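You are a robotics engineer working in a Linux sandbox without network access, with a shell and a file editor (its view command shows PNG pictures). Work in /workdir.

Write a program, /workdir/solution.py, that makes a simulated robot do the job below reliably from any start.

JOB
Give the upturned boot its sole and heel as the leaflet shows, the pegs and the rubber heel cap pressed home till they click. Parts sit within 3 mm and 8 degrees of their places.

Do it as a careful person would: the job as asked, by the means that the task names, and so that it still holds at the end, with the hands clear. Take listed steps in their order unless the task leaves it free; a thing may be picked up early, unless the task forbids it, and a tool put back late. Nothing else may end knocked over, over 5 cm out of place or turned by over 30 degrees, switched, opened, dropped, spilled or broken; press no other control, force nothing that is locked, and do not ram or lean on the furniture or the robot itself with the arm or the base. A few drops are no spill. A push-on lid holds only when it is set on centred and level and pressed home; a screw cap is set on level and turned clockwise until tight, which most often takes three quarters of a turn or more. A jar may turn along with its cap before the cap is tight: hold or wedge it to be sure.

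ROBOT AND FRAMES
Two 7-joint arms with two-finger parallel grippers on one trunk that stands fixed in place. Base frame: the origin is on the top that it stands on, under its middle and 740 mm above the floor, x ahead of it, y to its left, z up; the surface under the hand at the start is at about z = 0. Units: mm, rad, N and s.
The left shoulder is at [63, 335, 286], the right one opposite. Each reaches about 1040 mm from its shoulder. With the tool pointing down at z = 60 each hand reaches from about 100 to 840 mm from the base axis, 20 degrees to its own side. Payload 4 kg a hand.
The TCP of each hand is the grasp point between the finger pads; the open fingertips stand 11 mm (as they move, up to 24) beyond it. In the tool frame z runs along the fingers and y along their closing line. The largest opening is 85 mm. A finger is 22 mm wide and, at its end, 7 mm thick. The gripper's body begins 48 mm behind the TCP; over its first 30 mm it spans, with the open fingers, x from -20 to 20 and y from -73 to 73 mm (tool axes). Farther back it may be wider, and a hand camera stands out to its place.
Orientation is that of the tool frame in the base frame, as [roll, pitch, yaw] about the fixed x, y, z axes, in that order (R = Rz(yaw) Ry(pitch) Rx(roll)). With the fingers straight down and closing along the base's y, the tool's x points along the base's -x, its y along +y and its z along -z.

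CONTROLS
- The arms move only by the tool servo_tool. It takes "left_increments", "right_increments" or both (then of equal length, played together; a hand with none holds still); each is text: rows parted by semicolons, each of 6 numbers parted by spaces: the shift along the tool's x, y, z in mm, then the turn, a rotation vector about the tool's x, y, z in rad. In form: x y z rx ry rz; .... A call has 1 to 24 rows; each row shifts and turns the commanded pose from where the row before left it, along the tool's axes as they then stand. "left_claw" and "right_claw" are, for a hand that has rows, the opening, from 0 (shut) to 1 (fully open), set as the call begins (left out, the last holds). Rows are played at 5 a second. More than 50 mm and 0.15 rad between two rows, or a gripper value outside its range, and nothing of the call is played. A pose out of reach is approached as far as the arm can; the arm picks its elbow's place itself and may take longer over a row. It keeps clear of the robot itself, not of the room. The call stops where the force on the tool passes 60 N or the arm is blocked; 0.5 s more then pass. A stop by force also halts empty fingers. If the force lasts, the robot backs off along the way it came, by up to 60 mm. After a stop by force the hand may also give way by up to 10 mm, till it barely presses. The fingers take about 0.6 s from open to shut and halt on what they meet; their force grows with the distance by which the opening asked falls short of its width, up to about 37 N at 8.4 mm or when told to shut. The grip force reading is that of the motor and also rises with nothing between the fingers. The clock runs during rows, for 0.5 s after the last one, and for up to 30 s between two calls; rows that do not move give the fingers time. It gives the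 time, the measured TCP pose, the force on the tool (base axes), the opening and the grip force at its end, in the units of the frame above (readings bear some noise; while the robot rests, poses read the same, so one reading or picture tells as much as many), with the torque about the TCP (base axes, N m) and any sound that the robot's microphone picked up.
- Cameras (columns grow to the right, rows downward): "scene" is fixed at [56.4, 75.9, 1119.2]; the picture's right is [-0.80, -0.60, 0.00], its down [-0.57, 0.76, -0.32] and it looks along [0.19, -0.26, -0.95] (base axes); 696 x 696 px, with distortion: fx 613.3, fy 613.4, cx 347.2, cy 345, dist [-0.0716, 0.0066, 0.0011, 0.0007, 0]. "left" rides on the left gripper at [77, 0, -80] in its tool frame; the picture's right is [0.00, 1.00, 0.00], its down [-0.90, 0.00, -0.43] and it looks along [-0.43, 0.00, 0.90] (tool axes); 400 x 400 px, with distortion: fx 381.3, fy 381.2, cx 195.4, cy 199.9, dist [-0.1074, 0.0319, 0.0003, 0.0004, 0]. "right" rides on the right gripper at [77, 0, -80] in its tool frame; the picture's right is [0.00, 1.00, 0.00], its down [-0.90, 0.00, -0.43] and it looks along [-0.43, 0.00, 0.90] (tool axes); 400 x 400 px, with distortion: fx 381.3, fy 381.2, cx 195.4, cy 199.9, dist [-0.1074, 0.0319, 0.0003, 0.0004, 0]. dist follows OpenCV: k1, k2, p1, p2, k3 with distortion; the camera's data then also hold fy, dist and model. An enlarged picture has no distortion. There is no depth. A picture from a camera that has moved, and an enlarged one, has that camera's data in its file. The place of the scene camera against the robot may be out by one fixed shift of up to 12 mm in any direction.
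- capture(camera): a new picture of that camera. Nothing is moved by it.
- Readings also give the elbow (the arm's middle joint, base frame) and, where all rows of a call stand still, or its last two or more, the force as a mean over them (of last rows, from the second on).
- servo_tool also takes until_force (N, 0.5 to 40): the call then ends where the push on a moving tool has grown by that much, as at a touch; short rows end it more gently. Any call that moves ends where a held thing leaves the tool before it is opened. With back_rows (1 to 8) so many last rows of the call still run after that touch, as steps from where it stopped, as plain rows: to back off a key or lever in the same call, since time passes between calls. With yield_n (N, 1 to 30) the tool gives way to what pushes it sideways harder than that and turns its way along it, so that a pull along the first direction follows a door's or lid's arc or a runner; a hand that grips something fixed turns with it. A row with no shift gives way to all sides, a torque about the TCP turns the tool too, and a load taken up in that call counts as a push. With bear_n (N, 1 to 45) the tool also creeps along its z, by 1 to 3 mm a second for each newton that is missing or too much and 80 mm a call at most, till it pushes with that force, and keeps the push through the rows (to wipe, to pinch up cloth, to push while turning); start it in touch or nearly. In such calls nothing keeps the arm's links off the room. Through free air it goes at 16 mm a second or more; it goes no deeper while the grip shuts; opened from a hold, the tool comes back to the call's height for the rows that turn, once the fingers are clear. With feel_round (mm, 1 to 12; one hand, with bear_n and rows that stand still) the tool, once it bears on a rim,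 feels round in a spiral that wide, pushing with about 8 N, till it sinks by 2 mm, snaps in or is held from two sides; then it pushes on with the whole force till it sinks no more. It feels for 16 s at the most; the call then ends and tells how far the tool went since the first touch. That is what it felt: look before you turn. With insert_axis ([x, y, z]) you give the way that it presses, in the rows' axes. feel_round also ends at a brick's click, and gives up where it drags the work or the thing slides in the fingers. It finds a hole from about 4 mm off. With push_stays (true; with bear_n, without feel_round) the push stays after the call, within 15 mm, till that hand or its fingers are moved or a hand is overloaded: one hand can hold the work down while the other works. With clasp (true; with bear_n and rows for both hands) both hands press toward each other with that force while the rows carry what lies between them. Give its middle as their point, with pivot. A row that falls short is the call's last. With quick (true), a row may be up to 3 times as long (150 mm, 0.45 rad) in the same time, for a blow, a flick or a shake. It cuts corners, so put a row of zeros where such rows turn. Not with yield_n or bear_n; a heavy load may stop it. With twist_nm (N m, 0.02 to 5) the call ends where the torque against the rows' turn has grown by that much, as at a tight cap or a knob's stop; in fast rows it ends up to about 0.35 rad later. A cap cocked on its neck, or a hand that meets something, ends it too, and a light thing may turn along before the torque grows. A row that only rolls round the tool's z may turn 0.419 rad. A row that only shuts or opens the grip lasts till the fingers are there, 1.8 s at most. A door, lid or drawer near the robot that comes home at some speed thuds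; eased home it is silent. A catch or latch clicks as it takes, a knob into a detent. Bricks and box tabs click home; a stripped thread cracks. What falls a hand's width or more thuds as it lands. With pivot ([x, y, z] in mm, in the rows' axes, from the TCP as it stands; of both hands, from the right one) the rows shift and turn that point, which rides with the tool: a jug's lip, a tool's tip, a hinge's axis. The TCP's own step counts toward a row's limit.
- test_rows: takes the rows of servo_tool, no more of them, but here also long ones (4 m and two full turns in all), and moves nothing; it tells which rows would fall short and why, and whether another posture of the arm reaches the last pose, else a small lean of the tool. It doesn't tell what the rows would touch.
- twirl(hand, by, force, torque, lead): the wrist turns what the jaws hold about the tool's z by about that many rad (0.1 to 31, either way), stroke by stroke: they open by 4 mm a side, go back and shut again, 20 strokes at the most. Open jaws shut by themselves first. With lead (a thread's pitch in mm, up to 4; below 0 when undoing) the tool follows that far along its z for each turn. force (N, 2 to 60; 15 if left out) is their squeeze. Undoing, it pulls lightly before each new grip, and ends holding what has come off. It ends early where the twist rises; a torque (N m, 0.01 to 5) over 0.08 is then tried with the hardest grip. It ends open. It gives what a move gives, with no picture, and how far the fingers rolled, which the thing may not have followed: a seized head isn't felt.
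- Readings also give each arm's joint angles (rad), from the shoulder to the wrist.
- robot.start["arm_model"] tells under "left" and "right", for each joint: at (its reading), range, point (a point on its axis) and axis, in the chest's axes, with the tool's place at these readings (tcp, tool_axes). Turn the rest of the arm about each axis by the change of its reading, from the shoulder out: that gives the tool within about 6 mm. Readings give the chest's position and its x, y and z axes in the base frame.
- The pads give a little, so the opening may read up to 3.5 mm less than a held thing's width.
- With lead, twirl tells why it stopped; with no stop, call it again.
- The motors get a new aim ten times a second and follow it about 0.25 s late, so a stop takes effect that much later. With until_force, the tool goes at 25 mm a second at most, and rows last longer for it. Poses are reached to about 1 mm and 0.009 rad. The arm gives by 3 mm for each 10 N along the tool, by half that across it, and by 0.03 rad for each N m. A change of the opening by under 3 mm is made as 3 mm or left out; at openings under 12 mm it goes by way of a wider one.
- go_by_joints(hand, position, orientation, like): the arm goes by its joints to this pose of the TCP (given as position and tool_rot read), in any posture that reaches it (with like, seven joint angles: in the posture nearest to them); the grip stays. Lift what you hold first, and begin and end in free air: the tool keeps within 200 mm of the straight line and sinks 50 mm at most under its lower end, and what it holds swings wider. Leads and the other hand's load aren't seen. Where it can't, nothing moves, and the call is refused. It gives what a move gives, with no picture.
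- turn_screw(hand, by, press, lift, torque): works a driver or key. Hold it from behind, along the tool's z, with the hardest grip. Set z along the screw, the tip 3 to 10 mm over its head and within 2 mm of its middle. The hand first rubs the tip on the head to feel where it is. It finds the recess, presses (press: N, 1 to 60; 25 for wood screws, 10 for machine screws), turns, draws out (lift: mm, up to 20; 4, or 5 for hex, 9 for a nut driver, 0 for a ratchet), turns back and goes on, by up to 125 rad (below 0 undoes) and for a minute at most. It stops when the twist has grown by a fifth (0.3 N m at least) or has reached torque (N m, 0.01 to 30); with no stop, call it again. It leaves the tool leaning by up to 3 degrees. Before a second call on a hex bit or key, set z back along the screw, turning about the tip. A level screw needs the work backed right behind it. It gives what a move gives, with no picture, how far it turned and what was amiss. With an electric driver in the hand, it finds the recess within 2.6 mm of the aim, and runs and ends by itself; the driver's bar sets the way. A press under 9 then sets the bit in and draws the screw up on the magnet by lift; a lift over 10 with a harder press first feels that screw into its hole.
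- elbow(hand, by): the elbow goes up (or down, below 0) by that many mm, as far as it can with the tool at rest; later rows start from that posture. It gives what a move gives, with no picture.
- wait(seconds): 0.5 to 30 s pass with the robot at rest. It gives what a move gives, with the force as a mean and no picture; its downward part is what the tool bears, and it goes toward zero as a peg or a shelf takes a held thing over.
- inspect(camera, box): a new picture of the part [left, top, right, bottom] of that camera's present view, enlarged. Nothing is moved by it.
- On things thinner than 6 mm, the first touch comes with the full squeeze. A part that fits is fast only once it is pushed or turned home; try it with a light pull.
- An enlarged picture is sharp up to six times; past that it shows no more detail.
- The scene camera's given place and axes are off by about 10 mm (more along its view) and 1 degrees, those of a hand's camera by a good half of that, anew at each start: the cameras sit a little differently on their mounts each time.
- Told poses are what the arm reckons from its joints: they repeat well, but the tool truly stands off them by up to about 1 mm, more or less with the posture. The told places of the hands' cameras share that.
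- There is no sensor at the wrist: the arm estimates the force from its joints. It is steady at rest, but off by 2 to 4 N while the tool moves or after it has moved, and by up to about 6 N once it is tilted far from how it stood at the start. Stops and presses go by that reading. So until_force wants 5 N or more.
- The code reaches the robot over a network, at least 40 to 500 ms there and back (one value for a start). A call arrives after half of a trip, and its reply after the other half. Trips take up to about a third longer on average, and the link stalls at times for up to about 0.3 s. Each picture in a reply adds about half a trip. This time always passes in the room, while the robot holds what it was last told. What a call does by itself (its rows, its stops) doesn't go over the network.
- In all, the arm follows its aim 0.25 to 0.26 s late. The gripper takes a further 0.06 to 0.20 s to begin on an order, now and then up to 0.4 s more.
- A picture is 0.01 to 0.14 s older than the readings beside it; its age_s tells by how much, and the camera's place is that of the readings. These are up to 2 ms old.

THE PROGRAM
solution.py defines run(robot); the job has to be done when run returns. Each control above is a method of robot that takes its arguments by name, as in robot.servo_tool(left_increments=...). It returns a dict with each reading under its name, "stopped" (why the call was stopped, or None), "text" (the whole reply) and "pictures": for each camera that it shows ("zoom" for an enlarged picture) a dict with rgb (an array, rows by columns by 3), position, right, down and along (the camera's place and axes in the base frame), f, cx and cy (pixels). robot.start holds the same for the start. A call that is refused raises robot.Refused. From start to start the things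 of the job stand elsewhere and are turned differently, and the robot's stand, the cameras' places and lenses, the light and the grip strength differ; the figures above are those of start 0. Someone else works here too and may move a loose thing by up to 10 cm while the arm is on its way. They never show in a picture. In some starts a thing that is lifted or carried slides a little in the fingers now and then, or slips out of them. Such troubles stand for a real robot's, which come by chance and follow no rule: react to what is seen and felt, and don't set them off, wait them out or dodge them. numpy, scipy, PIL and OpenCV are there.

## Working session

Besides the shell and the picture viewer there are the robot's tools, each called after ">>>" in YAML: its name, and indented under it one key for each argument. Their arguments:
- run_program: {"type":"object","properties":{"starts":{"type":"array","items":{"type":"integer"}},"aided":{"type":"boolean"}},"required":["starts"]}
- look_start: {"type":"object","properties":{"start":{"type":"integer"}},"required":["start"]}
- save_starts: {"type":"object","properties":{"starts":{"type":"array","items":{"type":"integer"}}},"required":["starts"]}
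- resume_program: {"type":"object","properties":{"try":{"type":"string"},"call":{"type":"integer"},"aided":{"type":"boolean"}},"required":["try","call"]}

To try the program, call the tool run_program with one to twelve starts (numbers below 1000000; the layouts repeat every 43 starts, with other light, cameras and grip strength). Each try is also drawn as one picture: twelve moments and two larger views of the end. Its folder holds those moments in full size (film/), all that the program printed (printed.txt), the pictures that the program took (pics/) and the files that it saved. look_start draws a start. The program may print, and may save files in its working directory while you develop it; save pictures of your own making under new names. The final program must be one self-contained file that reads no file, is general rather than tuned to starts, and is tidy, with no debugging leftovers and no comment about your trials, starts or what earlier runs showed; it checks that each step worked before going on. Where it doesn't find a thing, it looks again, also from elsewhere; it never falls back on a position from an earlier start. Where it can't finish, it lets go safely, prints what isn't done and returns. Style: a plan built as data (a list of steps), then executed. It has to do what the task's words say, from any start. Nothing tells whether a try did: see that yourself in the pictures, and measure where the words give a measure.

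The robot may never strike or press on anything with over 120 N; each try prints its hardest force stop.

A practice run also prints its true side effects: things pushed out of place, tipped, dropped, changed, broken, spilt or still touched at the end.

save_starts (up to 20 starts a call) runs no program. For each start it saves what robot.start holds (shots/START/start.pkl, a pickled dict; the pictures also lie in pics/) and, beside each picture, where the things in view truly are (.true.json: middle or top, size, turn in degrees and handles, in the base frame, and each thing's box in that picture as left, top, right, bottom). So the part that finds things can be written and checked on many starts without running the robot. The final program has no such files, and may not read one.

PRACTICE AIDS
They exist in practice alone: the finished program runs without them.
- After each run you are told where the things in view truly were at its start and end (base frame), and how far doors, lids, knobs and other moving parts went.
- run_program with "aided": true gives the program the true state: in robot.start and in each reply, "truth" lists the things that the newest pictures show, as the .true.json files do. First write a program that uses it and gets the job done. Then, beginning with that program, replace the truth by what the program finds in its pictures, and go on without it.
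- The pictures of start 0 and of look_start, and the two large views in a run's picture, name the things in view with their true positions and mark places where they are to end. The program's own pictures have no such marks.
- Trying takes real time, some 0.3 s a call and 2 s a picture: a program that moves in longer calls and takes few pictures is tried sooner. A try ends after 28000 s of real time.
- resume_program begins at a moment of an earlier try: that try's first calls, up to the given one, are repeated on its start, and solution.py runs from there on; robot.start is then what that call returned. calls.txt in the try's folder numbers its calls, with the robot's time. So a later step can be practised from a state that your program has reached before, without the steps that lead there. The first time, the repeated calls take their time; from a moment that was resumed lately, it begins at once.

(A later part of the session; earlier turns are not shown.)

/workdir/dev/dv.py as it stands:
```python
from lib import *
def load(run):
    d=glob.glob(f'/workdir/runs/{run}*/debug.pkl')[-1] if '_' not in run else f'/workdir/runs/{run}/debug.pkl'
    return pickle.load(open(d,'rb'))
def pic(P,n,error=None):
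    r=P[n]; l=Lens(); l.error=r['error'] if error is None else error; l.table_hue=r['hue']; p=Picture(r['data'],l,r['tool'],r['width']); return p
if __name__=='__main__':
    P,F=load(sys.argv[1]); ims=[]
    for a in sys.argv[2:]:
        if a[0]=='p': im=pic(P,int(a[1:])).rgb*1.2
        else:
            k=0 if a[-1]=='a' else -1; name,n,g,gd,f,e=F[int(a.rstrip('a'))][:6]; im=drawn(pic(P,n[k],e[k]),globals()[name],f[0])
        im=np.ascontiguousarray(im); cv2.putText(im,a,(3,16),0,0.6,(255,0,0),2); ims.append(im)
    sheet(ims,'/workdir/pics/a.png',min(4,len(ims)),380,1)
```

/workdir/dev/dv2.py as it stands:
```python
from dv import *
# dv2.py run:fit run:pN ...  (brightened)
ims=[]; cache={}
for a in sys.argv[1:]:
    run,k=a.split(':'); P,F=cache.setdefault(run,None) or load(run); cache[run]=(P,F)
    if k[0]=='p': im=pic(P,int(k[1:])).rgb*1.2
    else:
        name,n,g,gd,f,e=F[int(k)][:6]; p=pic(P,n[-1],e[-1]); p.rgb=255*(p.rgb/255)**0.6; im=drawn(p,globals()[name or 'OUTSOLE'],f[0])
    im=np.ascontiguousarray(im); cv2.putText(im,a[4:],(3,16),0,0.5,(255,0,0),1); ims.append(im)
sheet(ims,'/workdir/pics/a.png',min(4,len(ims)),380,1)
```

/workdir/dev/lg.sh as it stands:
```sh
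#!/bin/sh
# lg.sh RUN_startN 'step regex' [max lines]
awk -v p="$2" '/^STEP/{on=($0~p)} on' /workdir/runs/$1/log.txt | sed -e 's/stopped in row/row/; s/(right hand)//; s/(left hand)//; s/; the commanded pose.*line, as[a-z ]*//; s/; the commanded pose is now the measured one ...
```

>>> run_program:
  starts: [2,4,9,12,16,17,19,21,23,28,29,30]

```text
start 2: the program ran to its end; ended at 607 s after 327 calls; force stops 0; side effects: none; picture: runs/059_start2/film.png
truly, at the start (base frame, mm): leather midsole middle [176.0, 141.0, 10.0], turned -127.0 degrees; rubber outsole middle [415.0, -115.0, 6.0], turned -104.0 degrees; brown heel lift middle [469.0, -479.0, 19.0], turned -81.0 degrees; cream heel lift middle [443.0, -312.0, 19.0], turned -81.0 degrees; red heel lift middle [456.0, -396.0, 19.0], turned -81.0 degrees; steel shank middle [345.0, -328.0, 19.0], turned -81.0 degrees; cork filler middle [358.0, -412.0, 19.0], turned -81.0 degrees; rubber heel cap middle [371.0, -496.0, 21.0], turned -81.0 degrees; leaflet middle [647.0, -154.0, 133.0], turned -89.0 degrees; heel board middle [402.0, -405.0, 9.0], turned -81.0 degrees; sole board middle [314.0, 136.0, 14.0], turned -92.0 degrees
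truly, at the end (base frame, mm): leather midsole middle [318.0, -154.0, 150.0], turned -90.0 degrees; rubber outsole middle [317.0, -154.0, 154.0], turned -90.0 degrees; brown heel lift middle [316.0, -85.0, 154.0], turned -90.0 degrees; cream heel lift middle [317.0, -85.0, 159.0], turned -90.0 degrees; red heel lift middle [317.0, -86.0, 163.0], turned -90.0 degrees; cork filler middle [321.0, -191.0, 150.0], turned -90.0 degrees; beech peg middle [317.0, -74.0, 152.0], turned -77.0 degrees; beech peg middle [329.0, -96.0, 152.0], turned -30.0 degrees; rubber heel cap middle [317.0, -87.0, 170.0], turned -90.0 degrees; sole board middle [314.0, 136.0, 14.0], turned -92.0 degrees; leaflet middle [647.0, -154.0, 133.0], turned -89.0 degrees; peg block middle [230.0, -380.0, 8.0], turned -74.0 degrees; heel board middle [402.0, -405.0, 9.0], turned -81.0 degrees
leather midsole: the fingers met something on their way down @347x2 | leather midsole: probe [-1.4  0. ] @400 | rubber outsole: it yields, and has to be taken by its middle @429 | The sole and the heel are fitted. @607

start 4: the program ran to its end; ended at 623 s after 314 calls; force stops 0; side effects: none; picture: runs/059_start4/film.png
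truly, at the start (base frame, mm): leather midsole middle [236.0, 293.0, 8.0], turned 1.0 degrees; rubber outsole middle [409.0, 46.0, 13.0], turned -3.0 degrees; brown heel lift middle [449.0, -350.0, 19.0], turned -91.0 degrees; cream heel lift middle [452.0, -181.0, 19.0], turned -91.0 degrees; red heel lift middle [451.0, -266.0, 19.0], turned -91.0 degrees; steel shank middle [353.0, -180.0, 19.0], turned -91.0 degrees; cork filler middle [351.0, -265.0, 19.0], turned -91.0 degrees; beech peg middle [156.0, -71.0, 21.0], turned -113.0 degrees; beech peg middle [140.0, -108.0, 21.0], turned -113.0 degrees; beech peg middle [124.0, -145.0, 21.0], turned -113.0 degrees; rubber heel cap middle [349.0, -349.0, 21.0], turned -91.0 degrees; leaflet middle [648.0, 66.0, 133.0], turned -90.0 degrees; heel board middle [396.0, -265.0, 9.0], turned -91.0 degrees
truly, at the end (base frame, mm): leather midsole middle [318.0, 47.0, 150.0], turned -90.0 degrees; rubber outsole middle [318.0, 46.0, 154.0], turned -90.0 degrees; brown heel lift middle [317.0, 115.0, 154.0], turned -90.0 degrees; cream heel lift middle [316.0, 114.0, 159.0], turned -90.0 degrees; red heel lift middle [316.0, 114.0, 163.0], turned -90.0 degrees; beech peg middle [305.0, 104.0, 152.0], turned -120.0 degrees; beech peg middle [329.0, 104.0, 152.0], turned -150.0 degrees; beech peg middle [317.0, 126.0, 153.0], turned -60.0 degrees; rubber heel cap middle [317.0, 113.0, 170.0], turned -90.0 degrees; sole board middle [365.0, 288.0, 14.0], turned -88.0 degrees; leaflet middle [648.0, 66.0, 133.0], turned -90.0 degrees; peg block middle [140.0, -108.0, 8.0], turned -113.0 degrees
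rubber outsole: it yields, and has to be taken by its middle @424 | The sole and the heel are fitted. @622

start 9: the program ran to its end; ended at 597 s after 317 calls; force stops 0; side effects: none; picture: runs/059_start9/film.png
truly, at the start (base frame, mm): leather midsole middle [403.0, 426.0, 25.0], turned -105.0 degrees; rubber outsole middle [210.0, 483.0, 9.0], turned -23.0 degrees; brown heel lift middle [477.0, -171.0, 19.0], turned -84.0 degrees; cream heel lift middle [461.0, -2.0, 19.0], turned -84.0 degrees; red heel lift middle [469.0, -87.0, 19.0], turned -84.0 degrees; steel shank middle [362.0, -13.0, 19.0], turned -84.0 degrees; cork filler middle [370.0, -97.0, 19.0], turned -84.0 degrees; beech peg middle [133.0, -7.0, 21.0], turned -53.0 degrees; beech peg middle [157.0, -39.0, 21.0], turned -53.0 degrees; beech peg middle [181.0, -71.0, 21.0], turned -53.0 degrees; rubber heel cap middle [378.0, -182.0, 21.0], turned -84.0 degrees; heel board middle [415.0, -93.0, 9.0], turned -84.0 degrees; leaflet middle [646.0, 187.0, 133.0], turned -89.0 degrees; peg block middle [157.0, -39.0, 8.0], turned -53.0 degrees
truly, at the end (base frame, mm): leather midsole middle [318.0, 146.0, 150.0], turned -90.0 degrees; rubber outsole middle [318.0, 146.0, 154.0], turned -91.0 degrees; brown heel lift middle [317.0, 215.0, 154.0], turned -90.0 degrees; cream heel lift middle [317.0, 214.0, 159.0], turned -90.0 degrees; red heel lift middle [317.0, 214.0, 163.0], turned -90.0 degrees; beech peg middle [305.0, 204.0, 152.0], turned -75.0 degrees; beech peg middle [329.0, 204.0, 152.0], turned -75.0 degrees; beech peg middle [317.0, 226.0, 152.0], turned -45.0 degrees; rubber heel cap middle [317.0, 213.0, 170.0], turned -90.0 degrees; sole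 board middle [349.0, 441.0, 14.0], turned -105.0 degrees; leaflet middle [646.0, 187.0, 133.0], turned -89.0 degrees; peg block middle [157.0, -39.0, 8.0], turned -53.0 degrees; heel board middle [415.0, -93.0, 9.0], turned -84.0 degrees
rubber outsole: it yields, and has to be taken by its middle @381 | red heel lift: the right arm stop: LEFT; the commanded pose is n @520 | The sole and the heel are fitted. @597

start 12: the program ran to its end; ended at 629 s after 344 calls; force stops 0; side effects: none; picture: runs/059_start12/film.png
truly, at the start (base frame, mm): leather midsole middle [259.0, 388.0, 15.0], turned -167.0 degrees; rubber outsole middle [236.0, 231.0, 24.0], turned 121.0 degrees; brown heel lift middle [459.0, -329.0, 19.0], turned -88.0 degrees; cream heel lift middle [454.0, -159.0, 19.0], turned -88.0 degrees; red heel lift middle [457.0, -245.0, 19.0], turned -88.0 degrees; steel shank middle [355.0, -163.0, 19.0], turned -88.0 degrees; cork filler middle [357.0, -248.0, 19.0], turned -88.0 degrees; rubber heel cap middle [359.0, -333.0, 21.0], turned -88.0 degrees; leaflet middle [633.0, 100.0, 133.0], turned -89.0 degrees; heel board middle [402.0, -247.0, 9.0], turned -88.0 degrees
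truly, at the end (base frame, mm): leather midsole middle [319.0, 46.0, 150.0], turned -89.0 degrees; rubber outsole middle [319.0, 46.0, 154.0], turned -89.0 degrees; brown heel lift middle [317.0, 115.0, 154.0], turned -89.0 degrees; cream heel lift middle [316.0, 114.0, 159.0], turned -90.0 degrees; red heel lift middle [316.0, 114.0, 163.0], turned -90.0 degrees; beech peg middle [329.0, 104.0, 152.0], turned -149.0 degrees; rubber heel cap middle [317.0, 113.0, 170.0], turned -90.0 degrees; sole board middle [288.0, 310.0, 14.0], turned -81.0 degrees; leaflet middle [633.0, 100.0, 133.0], turned -89.0 degrees; peg block middle [150.0, -80.0, 8.0], turned -122.0 degrees
refused @412 | red heel lift: the right arm stop: LEFT; the commanded pose is n @532x2 | The sole and the heel are fitted. @629

start 16: the program ran to its end; ended at 915 s after 439 calls; force stops 0; side effects: none; picture: runs/059_start16/film.png
truly, at the start (base frame, mm): leather midsole middle [380.0, 228.0, 11.0], turned -166.0 degrees; rubber outsole middle [147.0, 129.0, 6.0], turned -95.0 degrees; brown heel lift middle [407.0, -281.0, 19.0], turned -97.0 degrees; cream heel lift middle [428.0, -113.0, 19.0], turned -97.0 degrees; red heel lift middle [417.0, -198.0, 19.0], turned -97.0 degrees; steel shank middle [329.0, -102.0, 19.0], turned -97.0 degrees; cork filler middle [319.0, -186.0, 19.0], turned -97.0 degrees; beech peg middle [99.0, -39.0, 21.0], turned -79.0 degrees; beech peg middle [107.0, -78.0, 21.0], turned -79.0 degrees; beech peg middle [114.0, -117.0, 21.0], turned -79.0 degrees; rubber heel cap middle [308.0, -270.0, 21.0], turned -97.0 degrees; leaflet middle [591.0, 67.0, 133.0], turned -90.0 degrees; heel board middle [363.0, -192.0, 9.0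], turned -97.0 degrees
truly, at the end (base frame, mm): leather midsole middle [264.0, 47.0, 150.0], turned -93.0 degrees; rubber outsole middle [269.0, 47.0, 155.0], turned -90.0 degrees; brown heel lift middle [267.0, 115.0, 154.0], turned -90.0 degrees; cream heel lift middle [267.0, 115.0, 159.0], turned -90.0 degrees; red heel lift middle [267.0, 114.0, 163.0], turned -90.0 degrees; beech peg middle [279.0, 104.0, 152.0], turned -122.0 degrees; beech peg middle [267.0, 126.0, 152.0], turned -76.0 degrees; rubber heel cap middle [267.0, 113.0, 170.0], turned -90.0 degrees; peg block middle [107.0, -78.0, 8.0], turned -79.0 degrees; sole board middle [341.0, 352.0, 14.0], turned -87.0 degrees; leaflet middle [591.0, 67.0, 133.0], turned -90.0 degrees; heel board middle [363.0, -192.0, 9.0], turned -97.0 degrees
refused @418 | peg 3: it was not found @504 | rubber outsole: it yields, and has to be taken by its middle @717 | rubber outsole: probe [1.4 0. ] @777 | The sole and the heel are fitted. @914

start 17: the program ran to its end; ended at 823 s after 388 calls; force stops 0; side effects: none; picture: runs/059_start17/film.png
truly, at the start (base frame, mm): leather midsole middle [174.0, 90.0, 5.0], turned -56.0 degrees; rubber outsole middle [292.0, 308.0, 12.0], turned 52.0 degrees; brown heel lift middle [465.0, -338.0, 19.0], turned -93.0 degrees; cream heel lift middle [473.0, -169.0, 19.0], turned -93.0 degrees; red heel lift middle [469.0, -254.0, 19.0], turned -93.0 degrees; steel shank middle [373.0, -165.0, 19.0], turned -93.0 degrees; cork filler middle [369.0, -250.0, 19.0], turned -93.0 degrees; beech peg middle [240.0, -117.0, 21.0], turned -87.0 degrees; beech peg middle [242.0, -157.0, 21.0], turned -87.0 degrees; beech peg middle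 [244.0, -197.0, 21.0], turned -87.0 degrees; rubber heel cap middle [365.0, -335.0, 21.0], turned -93.0 degrees; leaflet middle [641.0, 67.0, 133.0], turned -90.0 degrees; spindle middle [396.0, -806.0, 24.0], turned -90.0 degrees
truly, at the end (base frame, mm): leather midsole middle [174.0, 90.0, 5.0], turned -56.0 degrees; rubber outsole middle [292.0, 308.0, 12.0], turned 52.0 degrees; brown heel lift middle [465.0, -338.0, 19.0], turned -93.0 degrees; cream heel lift middle [473.0, -169.0, 19.0], turned -93.0 degrees; red heel lift middle [469.0, -254.0, 19.0], turned -93.0 degrees; steel shank middle [373.0, -165.0, 19.0], turned -93.0 degrees; cork filler middle [369.0, -250.0, 19.0], turned -93.0 degrees; beech peg middle [305.0, 104.0, 152.0], turned -105.0 degrees; beech peg middle [329.0, 104.0, 152.0], turned -105.0 degrees; beech peg middle [317.0, 112.0, 146.0], turned -2.0 degrees; rubber heel cap middle [365.0, -335.0, 21.0], turned -93.0 degrees; spindle middle [396.0, -806.0, 24.0], turned -90.0 degrees; spindle board middle [352.0, -815.0, 13.0], turned -90.0 degrees
peg 3: press @244x7 | peg 3: it was not found @503 | peg 3: it does not lie where it was seen @584x5 | Not done: peg 3, steel shank, cork filler, leather midsole, rubb @822

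start 19: the program ran to its end; ended at 652 s after 299 calls; force stops 0; side effects: none; picture: runs/059_start19/film.png
truly, at the start (base frame, mm): leather midsole middle [390.0, 465.0, 13.0], turned -128.0 degrees; rubber outsole middle [243.0, 236.0, 15.0], turned 101.0 degrees; brown heel lift middle [450.0, -264.0, 19.0], turned -96.0 degrees; cream heel lift middle [468.0, -95.0, 19.0], turned -96.0 degrees; red heel lift middle [459.0, -180.0, 19.0], turned -96.0 degrees; steel shank middle [369.0, -85.0, 19.0], turned -96.0 degrees; cork filler middle [360.0, -170.0, 19.0], turned -96.0 degrees; beech peg middle [136.0, -11.0, 21.0], turned -63.0 degrees; beech peg middle [155.0, -47.0, 21.0], turned -63.0 degrees; beech peg middle [173.0, -83.0, 21.0], turned -63.0 degrees; rubber heel cap middle [350.0, -254.0, 21.0], turned -96.0 degrees; leaflet middle [633.0, 202.0, 133.0], turned -90.0 degrees; heel board middle [404.0, -175.0, 9.0], turned -96.0 degrees; sole board middle [316.0, 359.0, 14.0], turned -71.0 degrees
truly, at the end (base frame, mm): leather midsole middle [318.0, 97.0, 150.0], turned -90.0 degrees; rubber outsole middle [317.0, 97.0, 154.0], turned -91.0 degrees; brown heel lift middle [317.0, 164.0, 154.0], turned -90.0 degrees; cream heel lift middle [317.0, 165.0, 159.0], turned -90.0 degrees; red heel lift middle [317.0, 164.0, 163.0], turned -90.0 degrees; beech peg middle [329.0, 154.0, 152.0], turned -90.0 degrees; beech peg middle [317.0, 176.0, 152.0], turned -44.0 degrees; rubber heel cap middle [317.0, 163.0, 170.0], turned -90.0 degrees; sole board middle [316.0, 359.0, 14.0], turned -71.0 degrees; leaflet middle [633.0, 202.0, 133.0], turned -90.0 degrees; peg block middle [154.0, -47.0, 8.0], turned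 -63.0 degrees; heel board middle [404.0, -175.0, 9.0], turned -96.0 degrees
The sole and the heel are fitted. @652

start 21: the program ran to its end; ended at 836 s after 412 calls; force stops 0; side effects: none; picture: runs/059_start21/film.png
truly, at the start (base frame, mm): leather midsole middle [301.0, 523.0, 18.0], turned 101.0 degrees; rubber outsole middle [230.0, 310.0, 6.0], turned 169.0 degrees; brown heel lift middle [460.0, -173.0, 19.0], turned -94.0 degrees; cream heel lift middle [471.0, -4.0, 19.0], turned -94.0 degrees; red heel lift middle [465.0, -89.0, 19.0], turned -94.0 degrees; steel shank middle [372.0, 1.0, 19.0], turned -94.0 degrees; cork filler middle [366.0, -83.0, 19.0], turned -94.0 degrees; rubber heel cap middle [360.0, -168.0, 21.0], turned -94.0 degrees; leaflet middle [632.0, 176.0, 133.0], turned -91.0 degrees; heel board middle [411.0, -86.0, 9.0], turned -94.0 degrees
truly, at the end (base frame, mm): leather midsole middle [318.0, 146.0, 150.0], turned -90.0 degrees; rubber outsole middle [318.0, 146.0, 154.0], turned -90.0 degrees; brown heel lift middle [317.0, 215.0, 154.0], turned -90.0 degrees; cream heel lift middle [317.0, 214.0, 159.0], turned -90.0 degrees; red heel lift middle [317.0, 214.0, 163.0], turned -90.0 degrees; beech peg middle [317.0, 226.0, 152.0], turned 46.0 degrees; beech peg middle [329.0, 204.0, 152.0], turned -75.0 degrees; rubber heel cap middle [317.0, 213.0, 170.0], turned -90.0 degrees; sole board middle [336.0, 433.0, 14.0], turned -104.0 degrees; leaflet middle [632.0, 176.0, 133.0], turned -91.0 degrees; peg block middle [146.0, -28.0, 8.0], turned -54.0 degrees; heel board middle [411.0, -86.0, 9.0], turned -94.0 degrees
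peg 1: the right arm stop: LEFT; the commanded pose is now the m @154 | refused @189x2 | peg 1: the left hand stop in row 4: LEFT; the commanded pose is  @209 | peg 3: set_down @352 | rubber outsole: it yields, and has to be taken by its middle @600 | rubber outsole: the fingers met something on their way down @625 | The sole and the heel are fitted. @835

start 23: the program ran to its end; ended at 821 s after 403 calls; force stops 0; side effects: none; picture: runs/059_start23/film.png
truly, at the start (base frame, mm): leather midsole middle [224.0, 345.0, 9.0], turned 77.0 degrees; rubber outsole middle [207.0, 32.0, 10.0], turned 18.0 degrees; brown heel lift middle [479.0, -278.0, 19.0], turned -88.0 degrees; cream heel lift middle [472.0, -108.0, 19.0], turned -88.0 degrees; red heel lift middle [475.0, -194.0, 19.0], turned -88.0 degrees; steel shank middle [372.0, -113.0, 19.0], turned -88.0 degrees; cork filler middle [376.0, -198.0, 19.0], turned -88.0 degrees; beech peg middle [205.0, -156.0, 21.0], turned -68.0 degrees; beech peg middle [220.0, -193.0, 21.0], turned -68.0 degrees; beech peg middle [235.0, -230.0, 21.0], turned -68.0 degrees; rubber heel cap middle [379.0, -283.0, 21.0], turned -88.0 degrees; leaflet middle [648.0, 111.0, 133.0], turned -91.0 degrees; heel board middle [421.0, -197.0, 9.0], turned -88.0 degrees; peg block middle [220.0, -193.0, 8.0], turned -68.0 degrees
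truly, at the end (base frame, mm): leather midsole middle [314.0, 47.0, 150.0], turned -93.0 degrees; rubber outsole middle [318.0, 46.0, 155.0], turned -90.0 degrees; brown heel lift middle [317.0, 115.0, 155.0], turned -90.0 degrees; cream heel lift middle [317.0, 114.0, 159.0], turned -90.0 degrees; red heel lift middle [317.0, 113.0, 164.0], turned -89.0 degrees; beech peg middle [329.0, 104.0, 152.0], turned -75.0 degrees; rubber heel cap middle [317.0, 113.0, 170.0], turned -90.0 degrees; sole board middle [359.0, 329.0, 14.0], turned -104.0 degrees; leaflet middle [648.0, 111.0, 133.0], turned -91.0 degrees; peg block middle [220.0, -193.0, 8.0], turned -68.0 degrees; heel board middle [421.0, -197.0, 9.0], turned -88.0 degrees
leather midsole: the fingers did not close on it @350x4 | leather midsole: the fingers met something on their way down @487x2 | rubber outsole: it yields, and has to be taken by its middle @621 | brown heel lift: the right hand stop in row 6: LEFT; the command @686 | The sole and the heel are fitted. @820

start 28: the program ran to its end; ended at 551 s after 306 calls; force stops 0; side effects: none; picture: runs/059_start28/film.png
truly, at the start (base frame, mm): leather midsole middle [462.0, 302.0, 14.0], turned -116.0 degrees; rubber outsole middle [282.0, 387.0, 15.0], turned -132.0 degrees; brown heel lift middle [459.0, -352.0, 19.0], turned -86.0 degrees; cream heel lift middle [446.0, -183.0, 19.0], turned -86.0 degrees; red heel lift middle [453.0, -268.0, 19.0], turned -86.0 degrees; steel shank middle [347.0, -192.0, 19.0], turned -86.0 degrees; cork filler middle [353.0, -276.0, 19.0], turned -86.0 degrees; beech peg middle [238.0, -123.0, 21.0], turned -127.0 degrees; beech peg middle [214.0, -154.0, 21.0], turned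 -127.0 degrees; beech peg middle [189.0, -186.0, 21.0], turned -127.0 degrees; rubber heel cap middle [359.0, -361.0, 21.0], turned -86.0 degrees; leaflet middle [642.0, 120.0, 133.0], turned -91.0 degrees; heel board middle [398.0, -273.0, 9.0], turned -86.0 degrees
truly, at the end (base frame, mm): leather midsole middle [316.0, 47.0, 150.0], turned -91.0 degrees; rubber outsole middle [318.0, 46.0, 154.0], turned -90.0 degrees; brown heel lift middle [317.0, 115.0, 154.0], turned -90.0 degrees; cream heel lift middle [317.0, 114.0, 159.0], turned -90.0 degrees; red heel lift middle [317.0, 115.0, 163.0], turned -90.0 degrees; beech peg middle [305.0, 104.0, 152.0], turned -90.0 degrees; beech peg middle [329.0, 104.0, 152.0], turned -150.0 degrees; beech peg middle [317.0, 126.0, 152.0], turned -75.0 degrees; rubber heel cap middle [317.0, 113.0, 170.0], turned -90.0 degrees; sole board middle [357.0, 315.0, 14.0], turned -117.0 degrees; leaflet middle [642.0, 120.0, 133.0], turned -91.0 degrees; peg block middle [214.0, -155.0, 8.0], turned -127.0 degrees
rubber outsole: it yields, and has to be taken by its middle @372 | The sole and the heel are fitted. @550

start 29: the program ran to its end; ended at 630 s after 304 calls; force stops 0; side effects: none; picture: runs/059_start29/film.png
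truly, at the start (base frame, mm): leather midsole middle [431.0, 35.0, 11.0], turned -136.0 degrees; rubber outsole middle [225.0, 233.0, 11.0], turned 135.0 degrees; brown heel lift middle [455.0, -331.0, 19.0], turned -91.0 degrees; cream heel lift middle [459.0, -162.0, 19.0], turned -91.0 degrees; red heel lift middle [457.0, -247.0, 19.0], turned -91.0 degrees; steel shank middle [359.0, -160.0, 19.0], turned -91.0 degrees; cork filler middle [357.0, -245.0, 19.0], turned -91.0 degrees; beech peg middle [145.0, -105.0, 21.0], turned -124.0 degrees; beech peg middle [123.0, -138.0, 21.0], turned -124.0 degrees; beech peg middle [100.0, -171.0, 21.0], turned -124.0 degrees; rubber heel cap middle [355.0, -330.0, 21.0], turned -91.0 degrees; leaflet middle [641.0, 78.0, 133.0], turned -88.0 degrees
truly, at the end (base frame, mm): leather midsole middle [320.0, 47.0, 150.0], turned -88.0 degrees; rubber outsole middle [318.0, 47.0, 155.0], turned -91.0 degrees; brown heel lift middle [317.0, 115.0, 154.0], turned -90.0 degrees; cream heel lift middle [317.0, 114.0, 159.0], turned -90.0 degrees; red heel lift middle [317.0, 114.0, 163.0], turned -90.0 degrees; beech peg middle [329.0, 104.0, 152.0], turned -165.0 degrees; rubber heel cap middle [317.0, 113.0, 170.0], turned -90.0 degrees; sole board middle [357.0, 314.0, 14.0], turned -91.0 degrees; leaflet middle [641.0, 78.0, 133.0], turned -88.0 degrees; peg block middle [123.0, -137.0, 8.0], turned -124.0 degrees
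rubber outsole: it yields, and has to be taken by its middle @420 | The sole and the heel are fitted. @629

start 30: the program ran to its end; ended at 807 s after 338 calls; force stops 0; side effects: none; picture: runs/059_start30/film.png
truly, at the start (base frame, mm): leather midsole middle [226.0, 191.0, 5.0], turned 93.0 degrees; rubber outsole middle [423.0, 249.0, 11.0], turned -173.0 degrees; brown heel lift middle [446.0, -218.0, 19.0], turned -96.0 degrees; cream heel lift middle [464.0, -49.0, 19.0], turned -96.0 degrees; red heel lift middle [455.0, -134.0, 19.0], turned -96.0 degrees; steel shank middle [365.0, -39.0, 19.0], turned -96.0 degrees; cork filler middle [356.0, -124.0, 19.0], turned -96.0 degrees; beech peg middle [219.0, -81.0, 21.0], turned -76.0 degrees; beech peg middle [229.0, -120.0, 21.0], turned -76.0 degrees; beech peg middle [238.0, -159.0, 21.0], turned -76.0 degrees; rubber heel cap middle [346.0, -208.0, 21.0], turned -96.0 degrees; leaflet middle [641.0, 265.0, 133.0], turned -92.0 degrees; peg block middle [229.0, -120.0, 8.0], turned -76.0 degrees; heel board middle [401.0, -129.0, 9.0], turned -96.0 degrees
truly, at the end (base frame, mm): leather midsole middle [318.0, 146.0, 150.0], turned -89.0 degrees; rubber outsole middle [244.0, 241.0, 14.0], turned 35.0 degrees; brown heel lift middle [446.0, -218.0, 19.0], turned -96.0 degrees; cream heel lift middle [464.0, -49.0, 19.0], turned -96.0 degrees; beech peg middle [305.0, 204.0, 152.0], turned -75.0 degrees; beech peg middle [329.0, 204.0, 152.0], turned -75.0 degrees; beech peg middle [316.0, 224.0, 152.0], turned -47.0 degrees; rubber heel cap middle [346.0, -208.0, 21.0], turned -96.0 degrees; peg block middle [228.0, -120.0, 8.0], turned -76.0 degrees; sole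 board middle [377.0, 417.0, 14.0], turned -90.0 degrees; heel board middle [401.0, -129.0, 9.0], turned -96.0 degrees; leaflet middle [641.0, 265.0, 133.0], turned -92.0 degrees
leather midsole: set_down @354 | rubber outsole: the left arm stop: LEFT; the commanded pose is n @458 | rubber outsole: it yields, and has to be taken by its middle @500 | rubber outsole: set_down @544x4 | rubber outsole: the left arm has no free way @799 | Not done: rubber outsole, brown heel lift, cream heel lift, red  @806
```

```bash
cd /workdir; for s in 16 23 29; do echo == $s; dev/lg.sh 059_start$s 'midsole' 400 150 | tail -5; dev/lg.sh 059_start$s 'outsole' 400 170 | tail -14; done
```

```text
== 16
 depth 6.4
 l line t682 #283 [266.8 111.7 164.7] err [ 0.06 -0.22 0.57 -0.01 -0.08 -0.18] w51.2/37 F[ 4. 1. -0.] u8 
 l line t684 #284 [266.8 111.7 164.7] err [ 0.06 -0.22 0.57 -0.01 -0.08 -0.18] w60.8/0 F[4. 1. 0.] {'opening': 60.2} 
 l line t685 #285 [266.8 111.7 209.7] err [ 0.16 -0.41 0.78 -0.07 -0.08 -0.13] w60.8/0 F[2. 0. 1.] 
 fit66 MIDSOLE p[87] (265.86 126.56 142.48 | -0.11 0.20 -89.94) sup 0.89 moved [-0.41 -0.32 -0.38 -0.11 0.2 0.05]
 r travel t771 #340 [266.8 112.7 209.1] err [ 0.23 -0.25 -0.16 0.05 0.06 0.17] w50.9/37 F[-0. -2. 1.] 
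 fit92 OUTSOLE p[102] (266.53 126.79 189.21 | 0.04 0.14 -90.09) sup 0.94 moved [ 0.09 -0.03 -0.27 0.08 0.09 0.06]
 r line t773 #342 [267. 112.8 192.3] err [ 0.12 -0.45 0.21 -0.04 0.09 0.12] w50.9/37 F[ 0. -0. 1.] u10 
 r line t775 #343 [267. 112.8 182.3] err [ 0.93 0.13 -4.19 -0.15 0.26 0.12] w50.9/36 F[ 1. -1. 6.] u8 
 fit93 OUTSOLE p[103] (267.06 126.36 168.04 | 0.13 5.11 -89.99) sup 0.93 moved [ 1.94 0.12 -5.15 -0.03 4.85 0.09]
 r line t776 #345 [268.3 115.6 191.7] err [-1.09 -0.44 -0.41 -0.11 0.12 0.14] w50.9/36 F[-1. -2. -0.] u20 
 r line t778 #346 [268.3 115.6 181.7] err [-0.37 -0.24 -0.27 -0.11 0.12 0.14] w50.9/37 F[ 1. -1. -1.] u8 
 fit94 OUTSOLE p[104] (267.87 125.87 163.24 | -0.05 2.32 -90.03) sup 0.82 moved [ 0.81 -0.06 -2.33 -0.17 2.2 0.08]
 depth 5.9
>>> rubber outsole: probe [1.4 0. ]
 r line t780 #348 [268.5 116.8 169.6] err [-0.64 -0.46 -0.2 -0.04 -0.08 0.16] w50.9/37 F[ 1. -2. -2.] u8 
 r line t782 #349 [268.5 116.8 169.6] err [-0.63 -0.36 -0.1 -0.04 -0.08 0.16] w59.5/0 F[ 1. -1. -2.] {'opening': 59.9} 
 r line t783 #350 [268.5 116.8 214.6] err [-0.06 -0.67 -0.38 -0.04 0.03 0.16] w59.5/0 F[ 1. -2. 1.] 
 fit95 OUTSOLE p[105] (267.52 126.97 146.58 | 0.02 0.23 -89.89) sup 0.80 moved [-0.31 0.78 -0.42 0.02 0.23 0.09]
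== 23
 depth 7.4
 r line t596 #262 [317.8 13.4 172.4] err [-0.78 0.25 0.19 -0.22 0.11 0.1 ] w64.8/44 F[1. 0. 1.] u8 
 r line t598 #263 [317.8 13.4 172.4] err [-0.7 0.35 0.3 -0.28 0.11 0.1 ] w74.4/0 F[1. 0. 2.] {'opening': 73.8} 
 r line t599 #264 [317.8 13.4 217.4] err [-1.04 -0.15 -0.06 -0.16 0.17 0.1 ] w74.4/0 F[-0. -0. -0.] 
 fit72 MIDSOLE p[75] (316.79 126.25 142.47 | 0.17 -0.03 -90.06) sup 0.94 moved [-0.03 -0.22 -0.34 0.17 -0.03 -0.11]
 fit90 None p[82] (132.51 6.81 -1.90 | 0.84 -1.61 18.46) sup 0.90 moved [ 0.32 0.02 -1.32 0.61 -0.34 0.93]
 r line t645 #290 [206.6 30.7 70. ] err [-0.1 0.18 -0.58 0.05 -0.14 0.27] w42.0/5 F[ 1. 2. -2.] 
 fit91 None p[83] (132.48 6.69 41.08 | 0.83 -2.36 18.44) sup 0.90 moved [-0.64 0.23 -0.37 0.04 -0.86 0.06]
 route right 4 cpu 1.2
 r travel t655 #295 [316.8 47.2 215.6] err [-0.04 0.47 -0.25 -0.05 -0.17 -0.24] w42.0/5 F[-1. 1. -0.] 
 fit92 None p[84] (316.31 125.72 188.77 | 0.04 -0.46 -89.81) sup 0.89 moved [ 0.36 -0.81 -0.2 0.03 -0.3 -0.1 ]
 r line t656 #297 [317.6 47.5 199.8] err [ 0.32 -0.44 0.11 -0.18 -0.06 -0.14] w42.0/5 F[0. 1. 1.] u8 
 r line t657 #298 [317.6 47.5 196.6] err [ 0.28 -0.24 -0.19 -0.18 0.05 -0.14] w42.0/4 F[0. 1. 1.] u8 
 r line t659 #299 [317.6 47.5 196.6] err [ 0.31 -0.24 0.01 -0.18 0.05 -0.14] w85.2/0 F[0. 1. 1.] {'opening': 85.0} 
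 r line t663 #300 [317.6 47.5 174. ] err [-0.04 -0.63 0.42 -0.18 -0.06 -0.14] w85.2/0 F[-0. 0. 2.] u8 
 r line t665 #301 [317.6 47.5 174. ] err [ 0.02 -0.63 0.82 -0.18 -0.06 -0.14] w61.6/12 F[-0. -0. 2.] {'opening': 59.0} 
 r line t667 #302 [317.6 47.5 174. ] err [-0.11 -0.74 -0.07 -0.18 -0.06 -0.14] w70.8/0 F[-0. -0. 2.] {'opening': 70.6} 
 r line t668 #303 [317.6 47.5 219. ] err [ 0.15 -0.14 0.28 -0.3 0.05 -0.14] w70.8/0 F[ 0. -0. -0.] 
 fit93 OUTSOLE p[85] (317.40 125.53 145.91 | 0.10 -0.15 -89.97) sup 0.89 moved [ 0.67 0.53 -0.73 0.1 -0.15 -0.01]
== 29
 depth 6.6
 r line t395 #178 [316.5 112. 165.4] err [-0.27 0.29 -0.42 0.04 -0.35 0.06] w51.2/33 F[ 1. -0. 0.] u8 
 r line t397 #179 [316.5 112. 165.4] err [-0.47 0.19 -0.22 -0.2 0.11 0.06] w60.8/0 F[ 1. -0. 0.] {'opening': 60.2} 
 r line t398 #180 [316.5 112. 210.4] err [-0.57 -0.31 -0.62 -0.26 0.17 0.06] w60.8/0 F[-0. 1. -1.] 
 fit55 MIDSOLE p[57] (316.81 126.44 143.12 | -0.31 0.12 -90.03) sup 0.90 moved [-0.22 -0.22 0.08 -0.31 0.12 -0.02]
 r line t447 #204 [216.5 242.7 26.5] err [ 0.07 -0.83 -1.23 0.04 0.18 -0.05] w45.2/5 F[ 1. -0. 3.] {'opening': 43.1} 
 fit73 None p[64] (284.25 179.70 10.63 | 0.22 5.66 136.37) sup 1.00 moved [-0.3 -1.31 -0.15 0.17 -0.08 0.3 ]
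 r line t449 #206 [216.5 242.7 71.5] err [ 0.34 0.02 -0.53 -0.07 0.18 0.07] w45.2/4 F[ 1. 0. -0.] 
 fit74 None p[65] (283.54 178.51 53.23 | 0.57 5.31 136.39) sup 0.97 moved [ 0.04 0.39 -1.2 0.23 -0.35 0.12]
 r travel t460 #209 [317.2 35.9 216.6] err [-0.46 0.25 -0.05 0.05 0.21 0.04] w45.2/4 F[ 1. -1. -0.] 
 fit75 None p[66] (317.05 125.87 188.89 | 0.21 -0.26 -90.11) sup 0.97 moved [-0.13 -0.41 -0.25 0.25 -0.47 -0.05]
 r line t462 #211 [317.6 35.6 200.8] err [ 0.34 -0.34 0.45 -0.2 -0.37 0.12] w45.2/5 F[ 3. -2. 0.] u8 
 r line t464 #212 [317.6 35.6 197.6] err [ 0.55 -0.44 0.53 0.2 -0.08 0.12] w45.2/4 F[ 2. -1. -1.] u8 
 r line t466 #213 [317.6 35.6 197.6] err [ 0.63 -0.35 0.32 0.2 -0.08 0.12] w85.2/0 F[ 2. -1. -0.] {'opening': 85.0} 
 r line t470 #214 [317.6 35.6 174.6] err [-0.24 -0.55 -0.5 0.2 -0.08 0.12] w85.2/0 F[1. 0. 1.] u8 
 r line t472 #215 [317.6 35.6 174.6] err [-0.05 -1.27 -1.82 0.36 -0.09 -0.11] w62.8/3 F[-1. -0. 4.] {'opening': 61.1} 
 r line t473 #216 [317.6 35.6 174.6] err [-0.72 -0.45 -0.26 0.02 0.14 -0. ] w72.4/0 F[ 1. 1. -0.] {'opening': 72.1} 
 r line t475 #217 [317.6 35.6 219.6] err [ 0.04 -0.16 -0.73 -0.09 0.2 -0. ] w72.4/0 F[ 1. -2. -1.] 
 fit76 OUTSOLE p[67] (317.85 126.10 146.17 | 0.10 0.17 -90.63) sup 0.86 moved [ 0.12 -0.08 -0.93 0.1 0.17 -0.62]
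```

```bash
cd /workdir; for s in 16 23 29; do dev/lg.sh 059_start$s 'brown|cream|red|cap' 400 170 | grep -E "fit.*\((26[0-9]|31[0-9])\.[0-9]* 12" | cut -c1-90 | awk '{printf "%s %s %s; ", $1,$2,$3}'; echo; done; cd dev; python3 dv2.py 059_start16:p102 059_start16:p103 059_start16:p104 059_start16:p105 059_start23:p84 059_start23:p85 059_start29:p66 059_start29:p67
```

```text
fit100 BROWN_LIFT p[110]; fit101 BROWN_LIFT p[111]; fit106 CREAM_LIFT p[116]; fit107 CREAM_LIFT p[117]; fit112 RED_LIFT p[122]; fit113 RED_LIFT p[123]; fit118 None p[128]; 
fit103 BROWN_LIFT p[93]; fit104 BROWN_LIFT p[94]; fit109 CREAM_LIFT p[99]; fit110 CREAM_LIFT p[100]; fit115 RED_LIFT p[105]; fit116 RED_LIFT p[106]; fit121 None p[111]; 
fit81 BROWN_LIFT p[72]; fit82 BROWN_LIFT p[73]; fit87 CREAM_LIFT p[78]; fit88 CREAM_LIFT p[79]; fit93 RED_LIFT p[84]; fit94 RED_LIFT p[85]; fit99 None p[90]; 
```

View /workdir/pics/a.png

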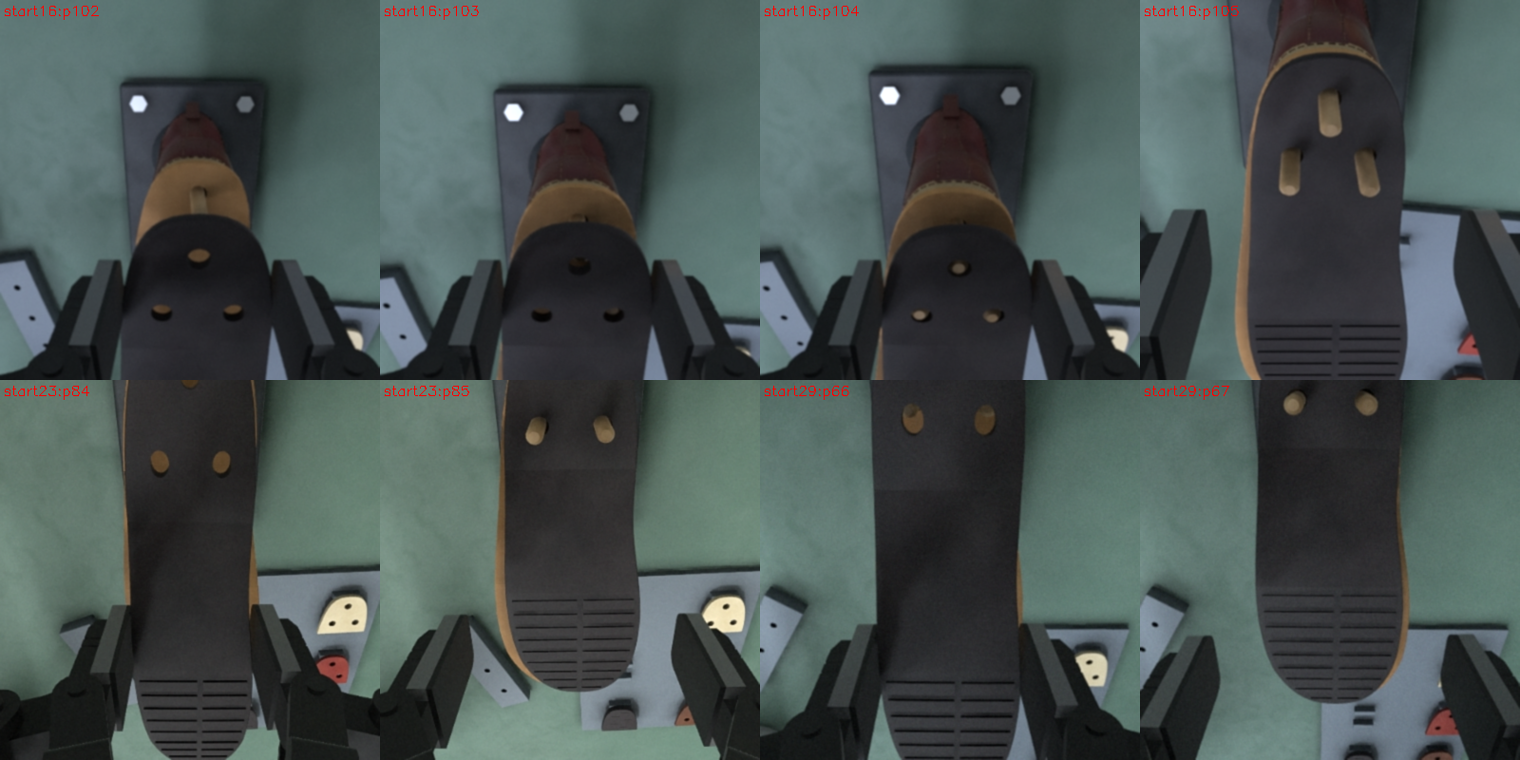

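```bash
cd /workdir; dev/lg.sh 059_start17 'peg 3' 400 170 | sed -n '14,40p'; echo; dev/lg.sh 059_start30 'peg 3' 400 170 | tail -11
```

```text
 fit33 PEG p[37] (242.00 -195.45 48.24 | 0.08 -0.52 92.93) sup 1.00 moved [ 0.14 0.26 0.04 0.06 -0.13 0.04]
 r travel t228 #104 [317.2 127. 202.7] err [ 0.51 0.27 0.65 -0.02 -0.21 0.04] w6.1/42 F[-1. 0. -0.] 
 fit34 PEG p[38] (316.58 126.89 162.02 | 0.22 -0.00 135.10) sup 0.79 moved [ 0.15 0.16 -0.02 0.05 -0.13 0.03]
 fit35 PEG p[38] (316.24 125.36 160.22 | 0.19 0.07 135.10) sup 0.93 moved [-0.67 1.49 -1.82 0.02 -0.06 0.02]
 r line t230 #106 [317.8 128.5 187.6] err [-0.17 -0.44 0.49 0.04 -0.2 0.01] w6.1/42 F[-1. 1. 0.] u10 
 r line t232 #107 [317.8 128.5 177.6] err [ 0.05 -0.29 -3.92 0. 0.32 0.12] w6.1/42 F[-1. 1. 6.] u8 
 depth 3.2
 r line t233 #108 [317.8 128.5 175.6] err [-0.03 -0.15 -5.83 -0.12 0.37 0.12] w6.1/42 F[-1. 0. 10.] u20 
 r line t234 #109 [316.5 126.2 173.2] err [ 1.44 0.19 -8.42 -0.24 0.78 0.12] w6.1/42 F[ 0. 2. 12.] u20 
 r line t235 #110 [316.1 125.5 170.8] err [ 1.27 0.28 -11.13 -0.12 0.66 0.12] w6.1/43 F[-1. 1. 16.] u20 
 r line t237 #111 [315.7 124.7 168.4] err [ 1.45 0.17 -13.4 -0.24 0.89 0.12] w6.1/42 F[-1. 1. 19.] u20 
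 r line t238 #112 [315.3 124.1 166. ] err [ 1.32 0.28 -15.1 -0.24 1.12 0.12] w6.1/42 F[-1. 0. 24.] u20 
 r line t239 #113 [315. 123.6 163.6] err [ 1.48 0.79 -16.14 -0.24 1.12 0.12] w6.1/42 F[-1. 0. 24.] u20 
 r line t242 #114 [317.8 128.5 179.2] err [ 0.33 -0.24 -1.17 0. 0.09 0.12] w6.1/42 F[-1. 1. 2.] 
 r line t243 #115 [317.8 128.5 179.2] err [ 0.5 -0.33 -0.09 0. 0.2 0.12] w14.8/0 F[-1. 1. -1.] {'opening': 15.1} 
 r line t245 #116 [317.8 128.5 224.2] err [-0.15 -0.47 0.03 0. 0.2 0.12] w14.8/0 F[-0. -0. -2.] 
>>> peg 3: press
 r travel t246 #117 [316.5 126.7 238.7] err [-0.36 -0.53 0.47 0.02 -0.29 0.01] w14.8/0 F[-1. -1. -1.] 
 r line t248 #118 [316.5 126.7 207.7] err [-0.09 0.13 0.17 0.26 0.11 0.01] w0.0/35 F[-2. -0. 0.] {'opening': 0.0} 
 r line t251 #119 [316.5 126.7 192.7] err [-0.41 -0.31 1.37 0.26 0. 0.01] w0.0/35 F[-1. -0. -0.] u20 
 r line t252 #120 [316.3 126.4 190.3] err [ 0.14 -0.18 0.87 0.26 0.11 0.01] w0.0/36 F[-1. -0. -0.] u20 
 r line t254 #121 [316.3 126.3 187.9] err [-0.34 0.55 0.27 0.26 0.11 0.01] w0.0/35 F[-1. -0. 0.] u20 
 r line t255 #122 [316.2 126.1 185.5] err [0.11 0.43 0.57 0.26 0.11 0.01] w0.0/35 F[-1. -0. 0.] u20 
 r line t256 #123 [316.2 126.2 183.1] err [-0.22 0.67 0.27 0.26 0.11 0.01] w0.0/35 F[-1. 0. 0.] u20 
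 r line t257 #124 [316.2 126.1 180.7] err [-0.01 0.36 0.87 0.26 0. 0.01] w0.0/36 F[-1. 0. 1.] u20 
 r line t258 #125 [316.3 126.3 178.3] err [0.02 0.35 0.87 0.26 0.11 0.01] w0.0/35 F[-1. 0. 0.] u20 
 r line t261 #126 [316.5 126.7 238.7] err [-0.18 0.15 1.07 0.26 0.11 0.01] w0.0/35 F[-2. -1. -2.] 

 fit38 PEG p[37] (317.18 224.78 162.21 | -0.04 0.13 134.57) sup 0.79 moved [-0.57 0.82 -0.61 0.02 0.02 -0.01]
 fit39 PEG p[37] (317.00 224.10 163.78 | -0.06 0.16 134.57) sup 0.50 moved [-0.92 1.44 0.96 -0. 0.04 -0.01]
 r line t245 #105 [318. 226.4 185.7] err [-0.15 0.19 0.4 -0.07 -0.17 0.14] w6.1/30 F[-1. 2. -1.] u10 
 r line t247 #106 [318. 226.4 175.7] err [-1.11 -0.56 -3.9 0.04 -0.23 0.08] w6.1/30 F[-3. 1. 5.] u8 
 depth 3.0
 r line t248 #107 [318. 226.4 173.7] err [-1.37 -0.55 -5.38 -0.08 -0.17 0.08] w6.1/31 F[-2. 0. 7.] u20 
 r line t249 #108 [316.9 224. 171.3] err [ 0.45 -0.08 -7.02 -0.08 0.46 0.08] w6.1/30 F[-1. 5. 8.] u20 
 r line t251 #109 [316.7 223.6 168.9] err [ 0.6 -0. -8.67 -0.08 0.46 0.08] w6.1/30 F[-1. 5. 11.] u20 
 r line t252 #110 [316.5 223.1 166.5] err [ 1.23 0.01 -7.35 -0.12 0.63 0.2 ] w6.1/30 F[-1. 4. 10.] u20 heard: snap
 r line t254 #111 [316.5 223.1 166.5] err [ 1.24 0.01 -7.26 -0.13 0.63 0.08] w14.8/0 F[-1. 1. 0.] {'opening': 15.1} 
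 r line t256 #112 [316.5 223.1 211.5] err [-0.17 0.89 -0.51 -0.17 -0.06 0.19] w14.8/0 F[-0. 1. -3.] 
```

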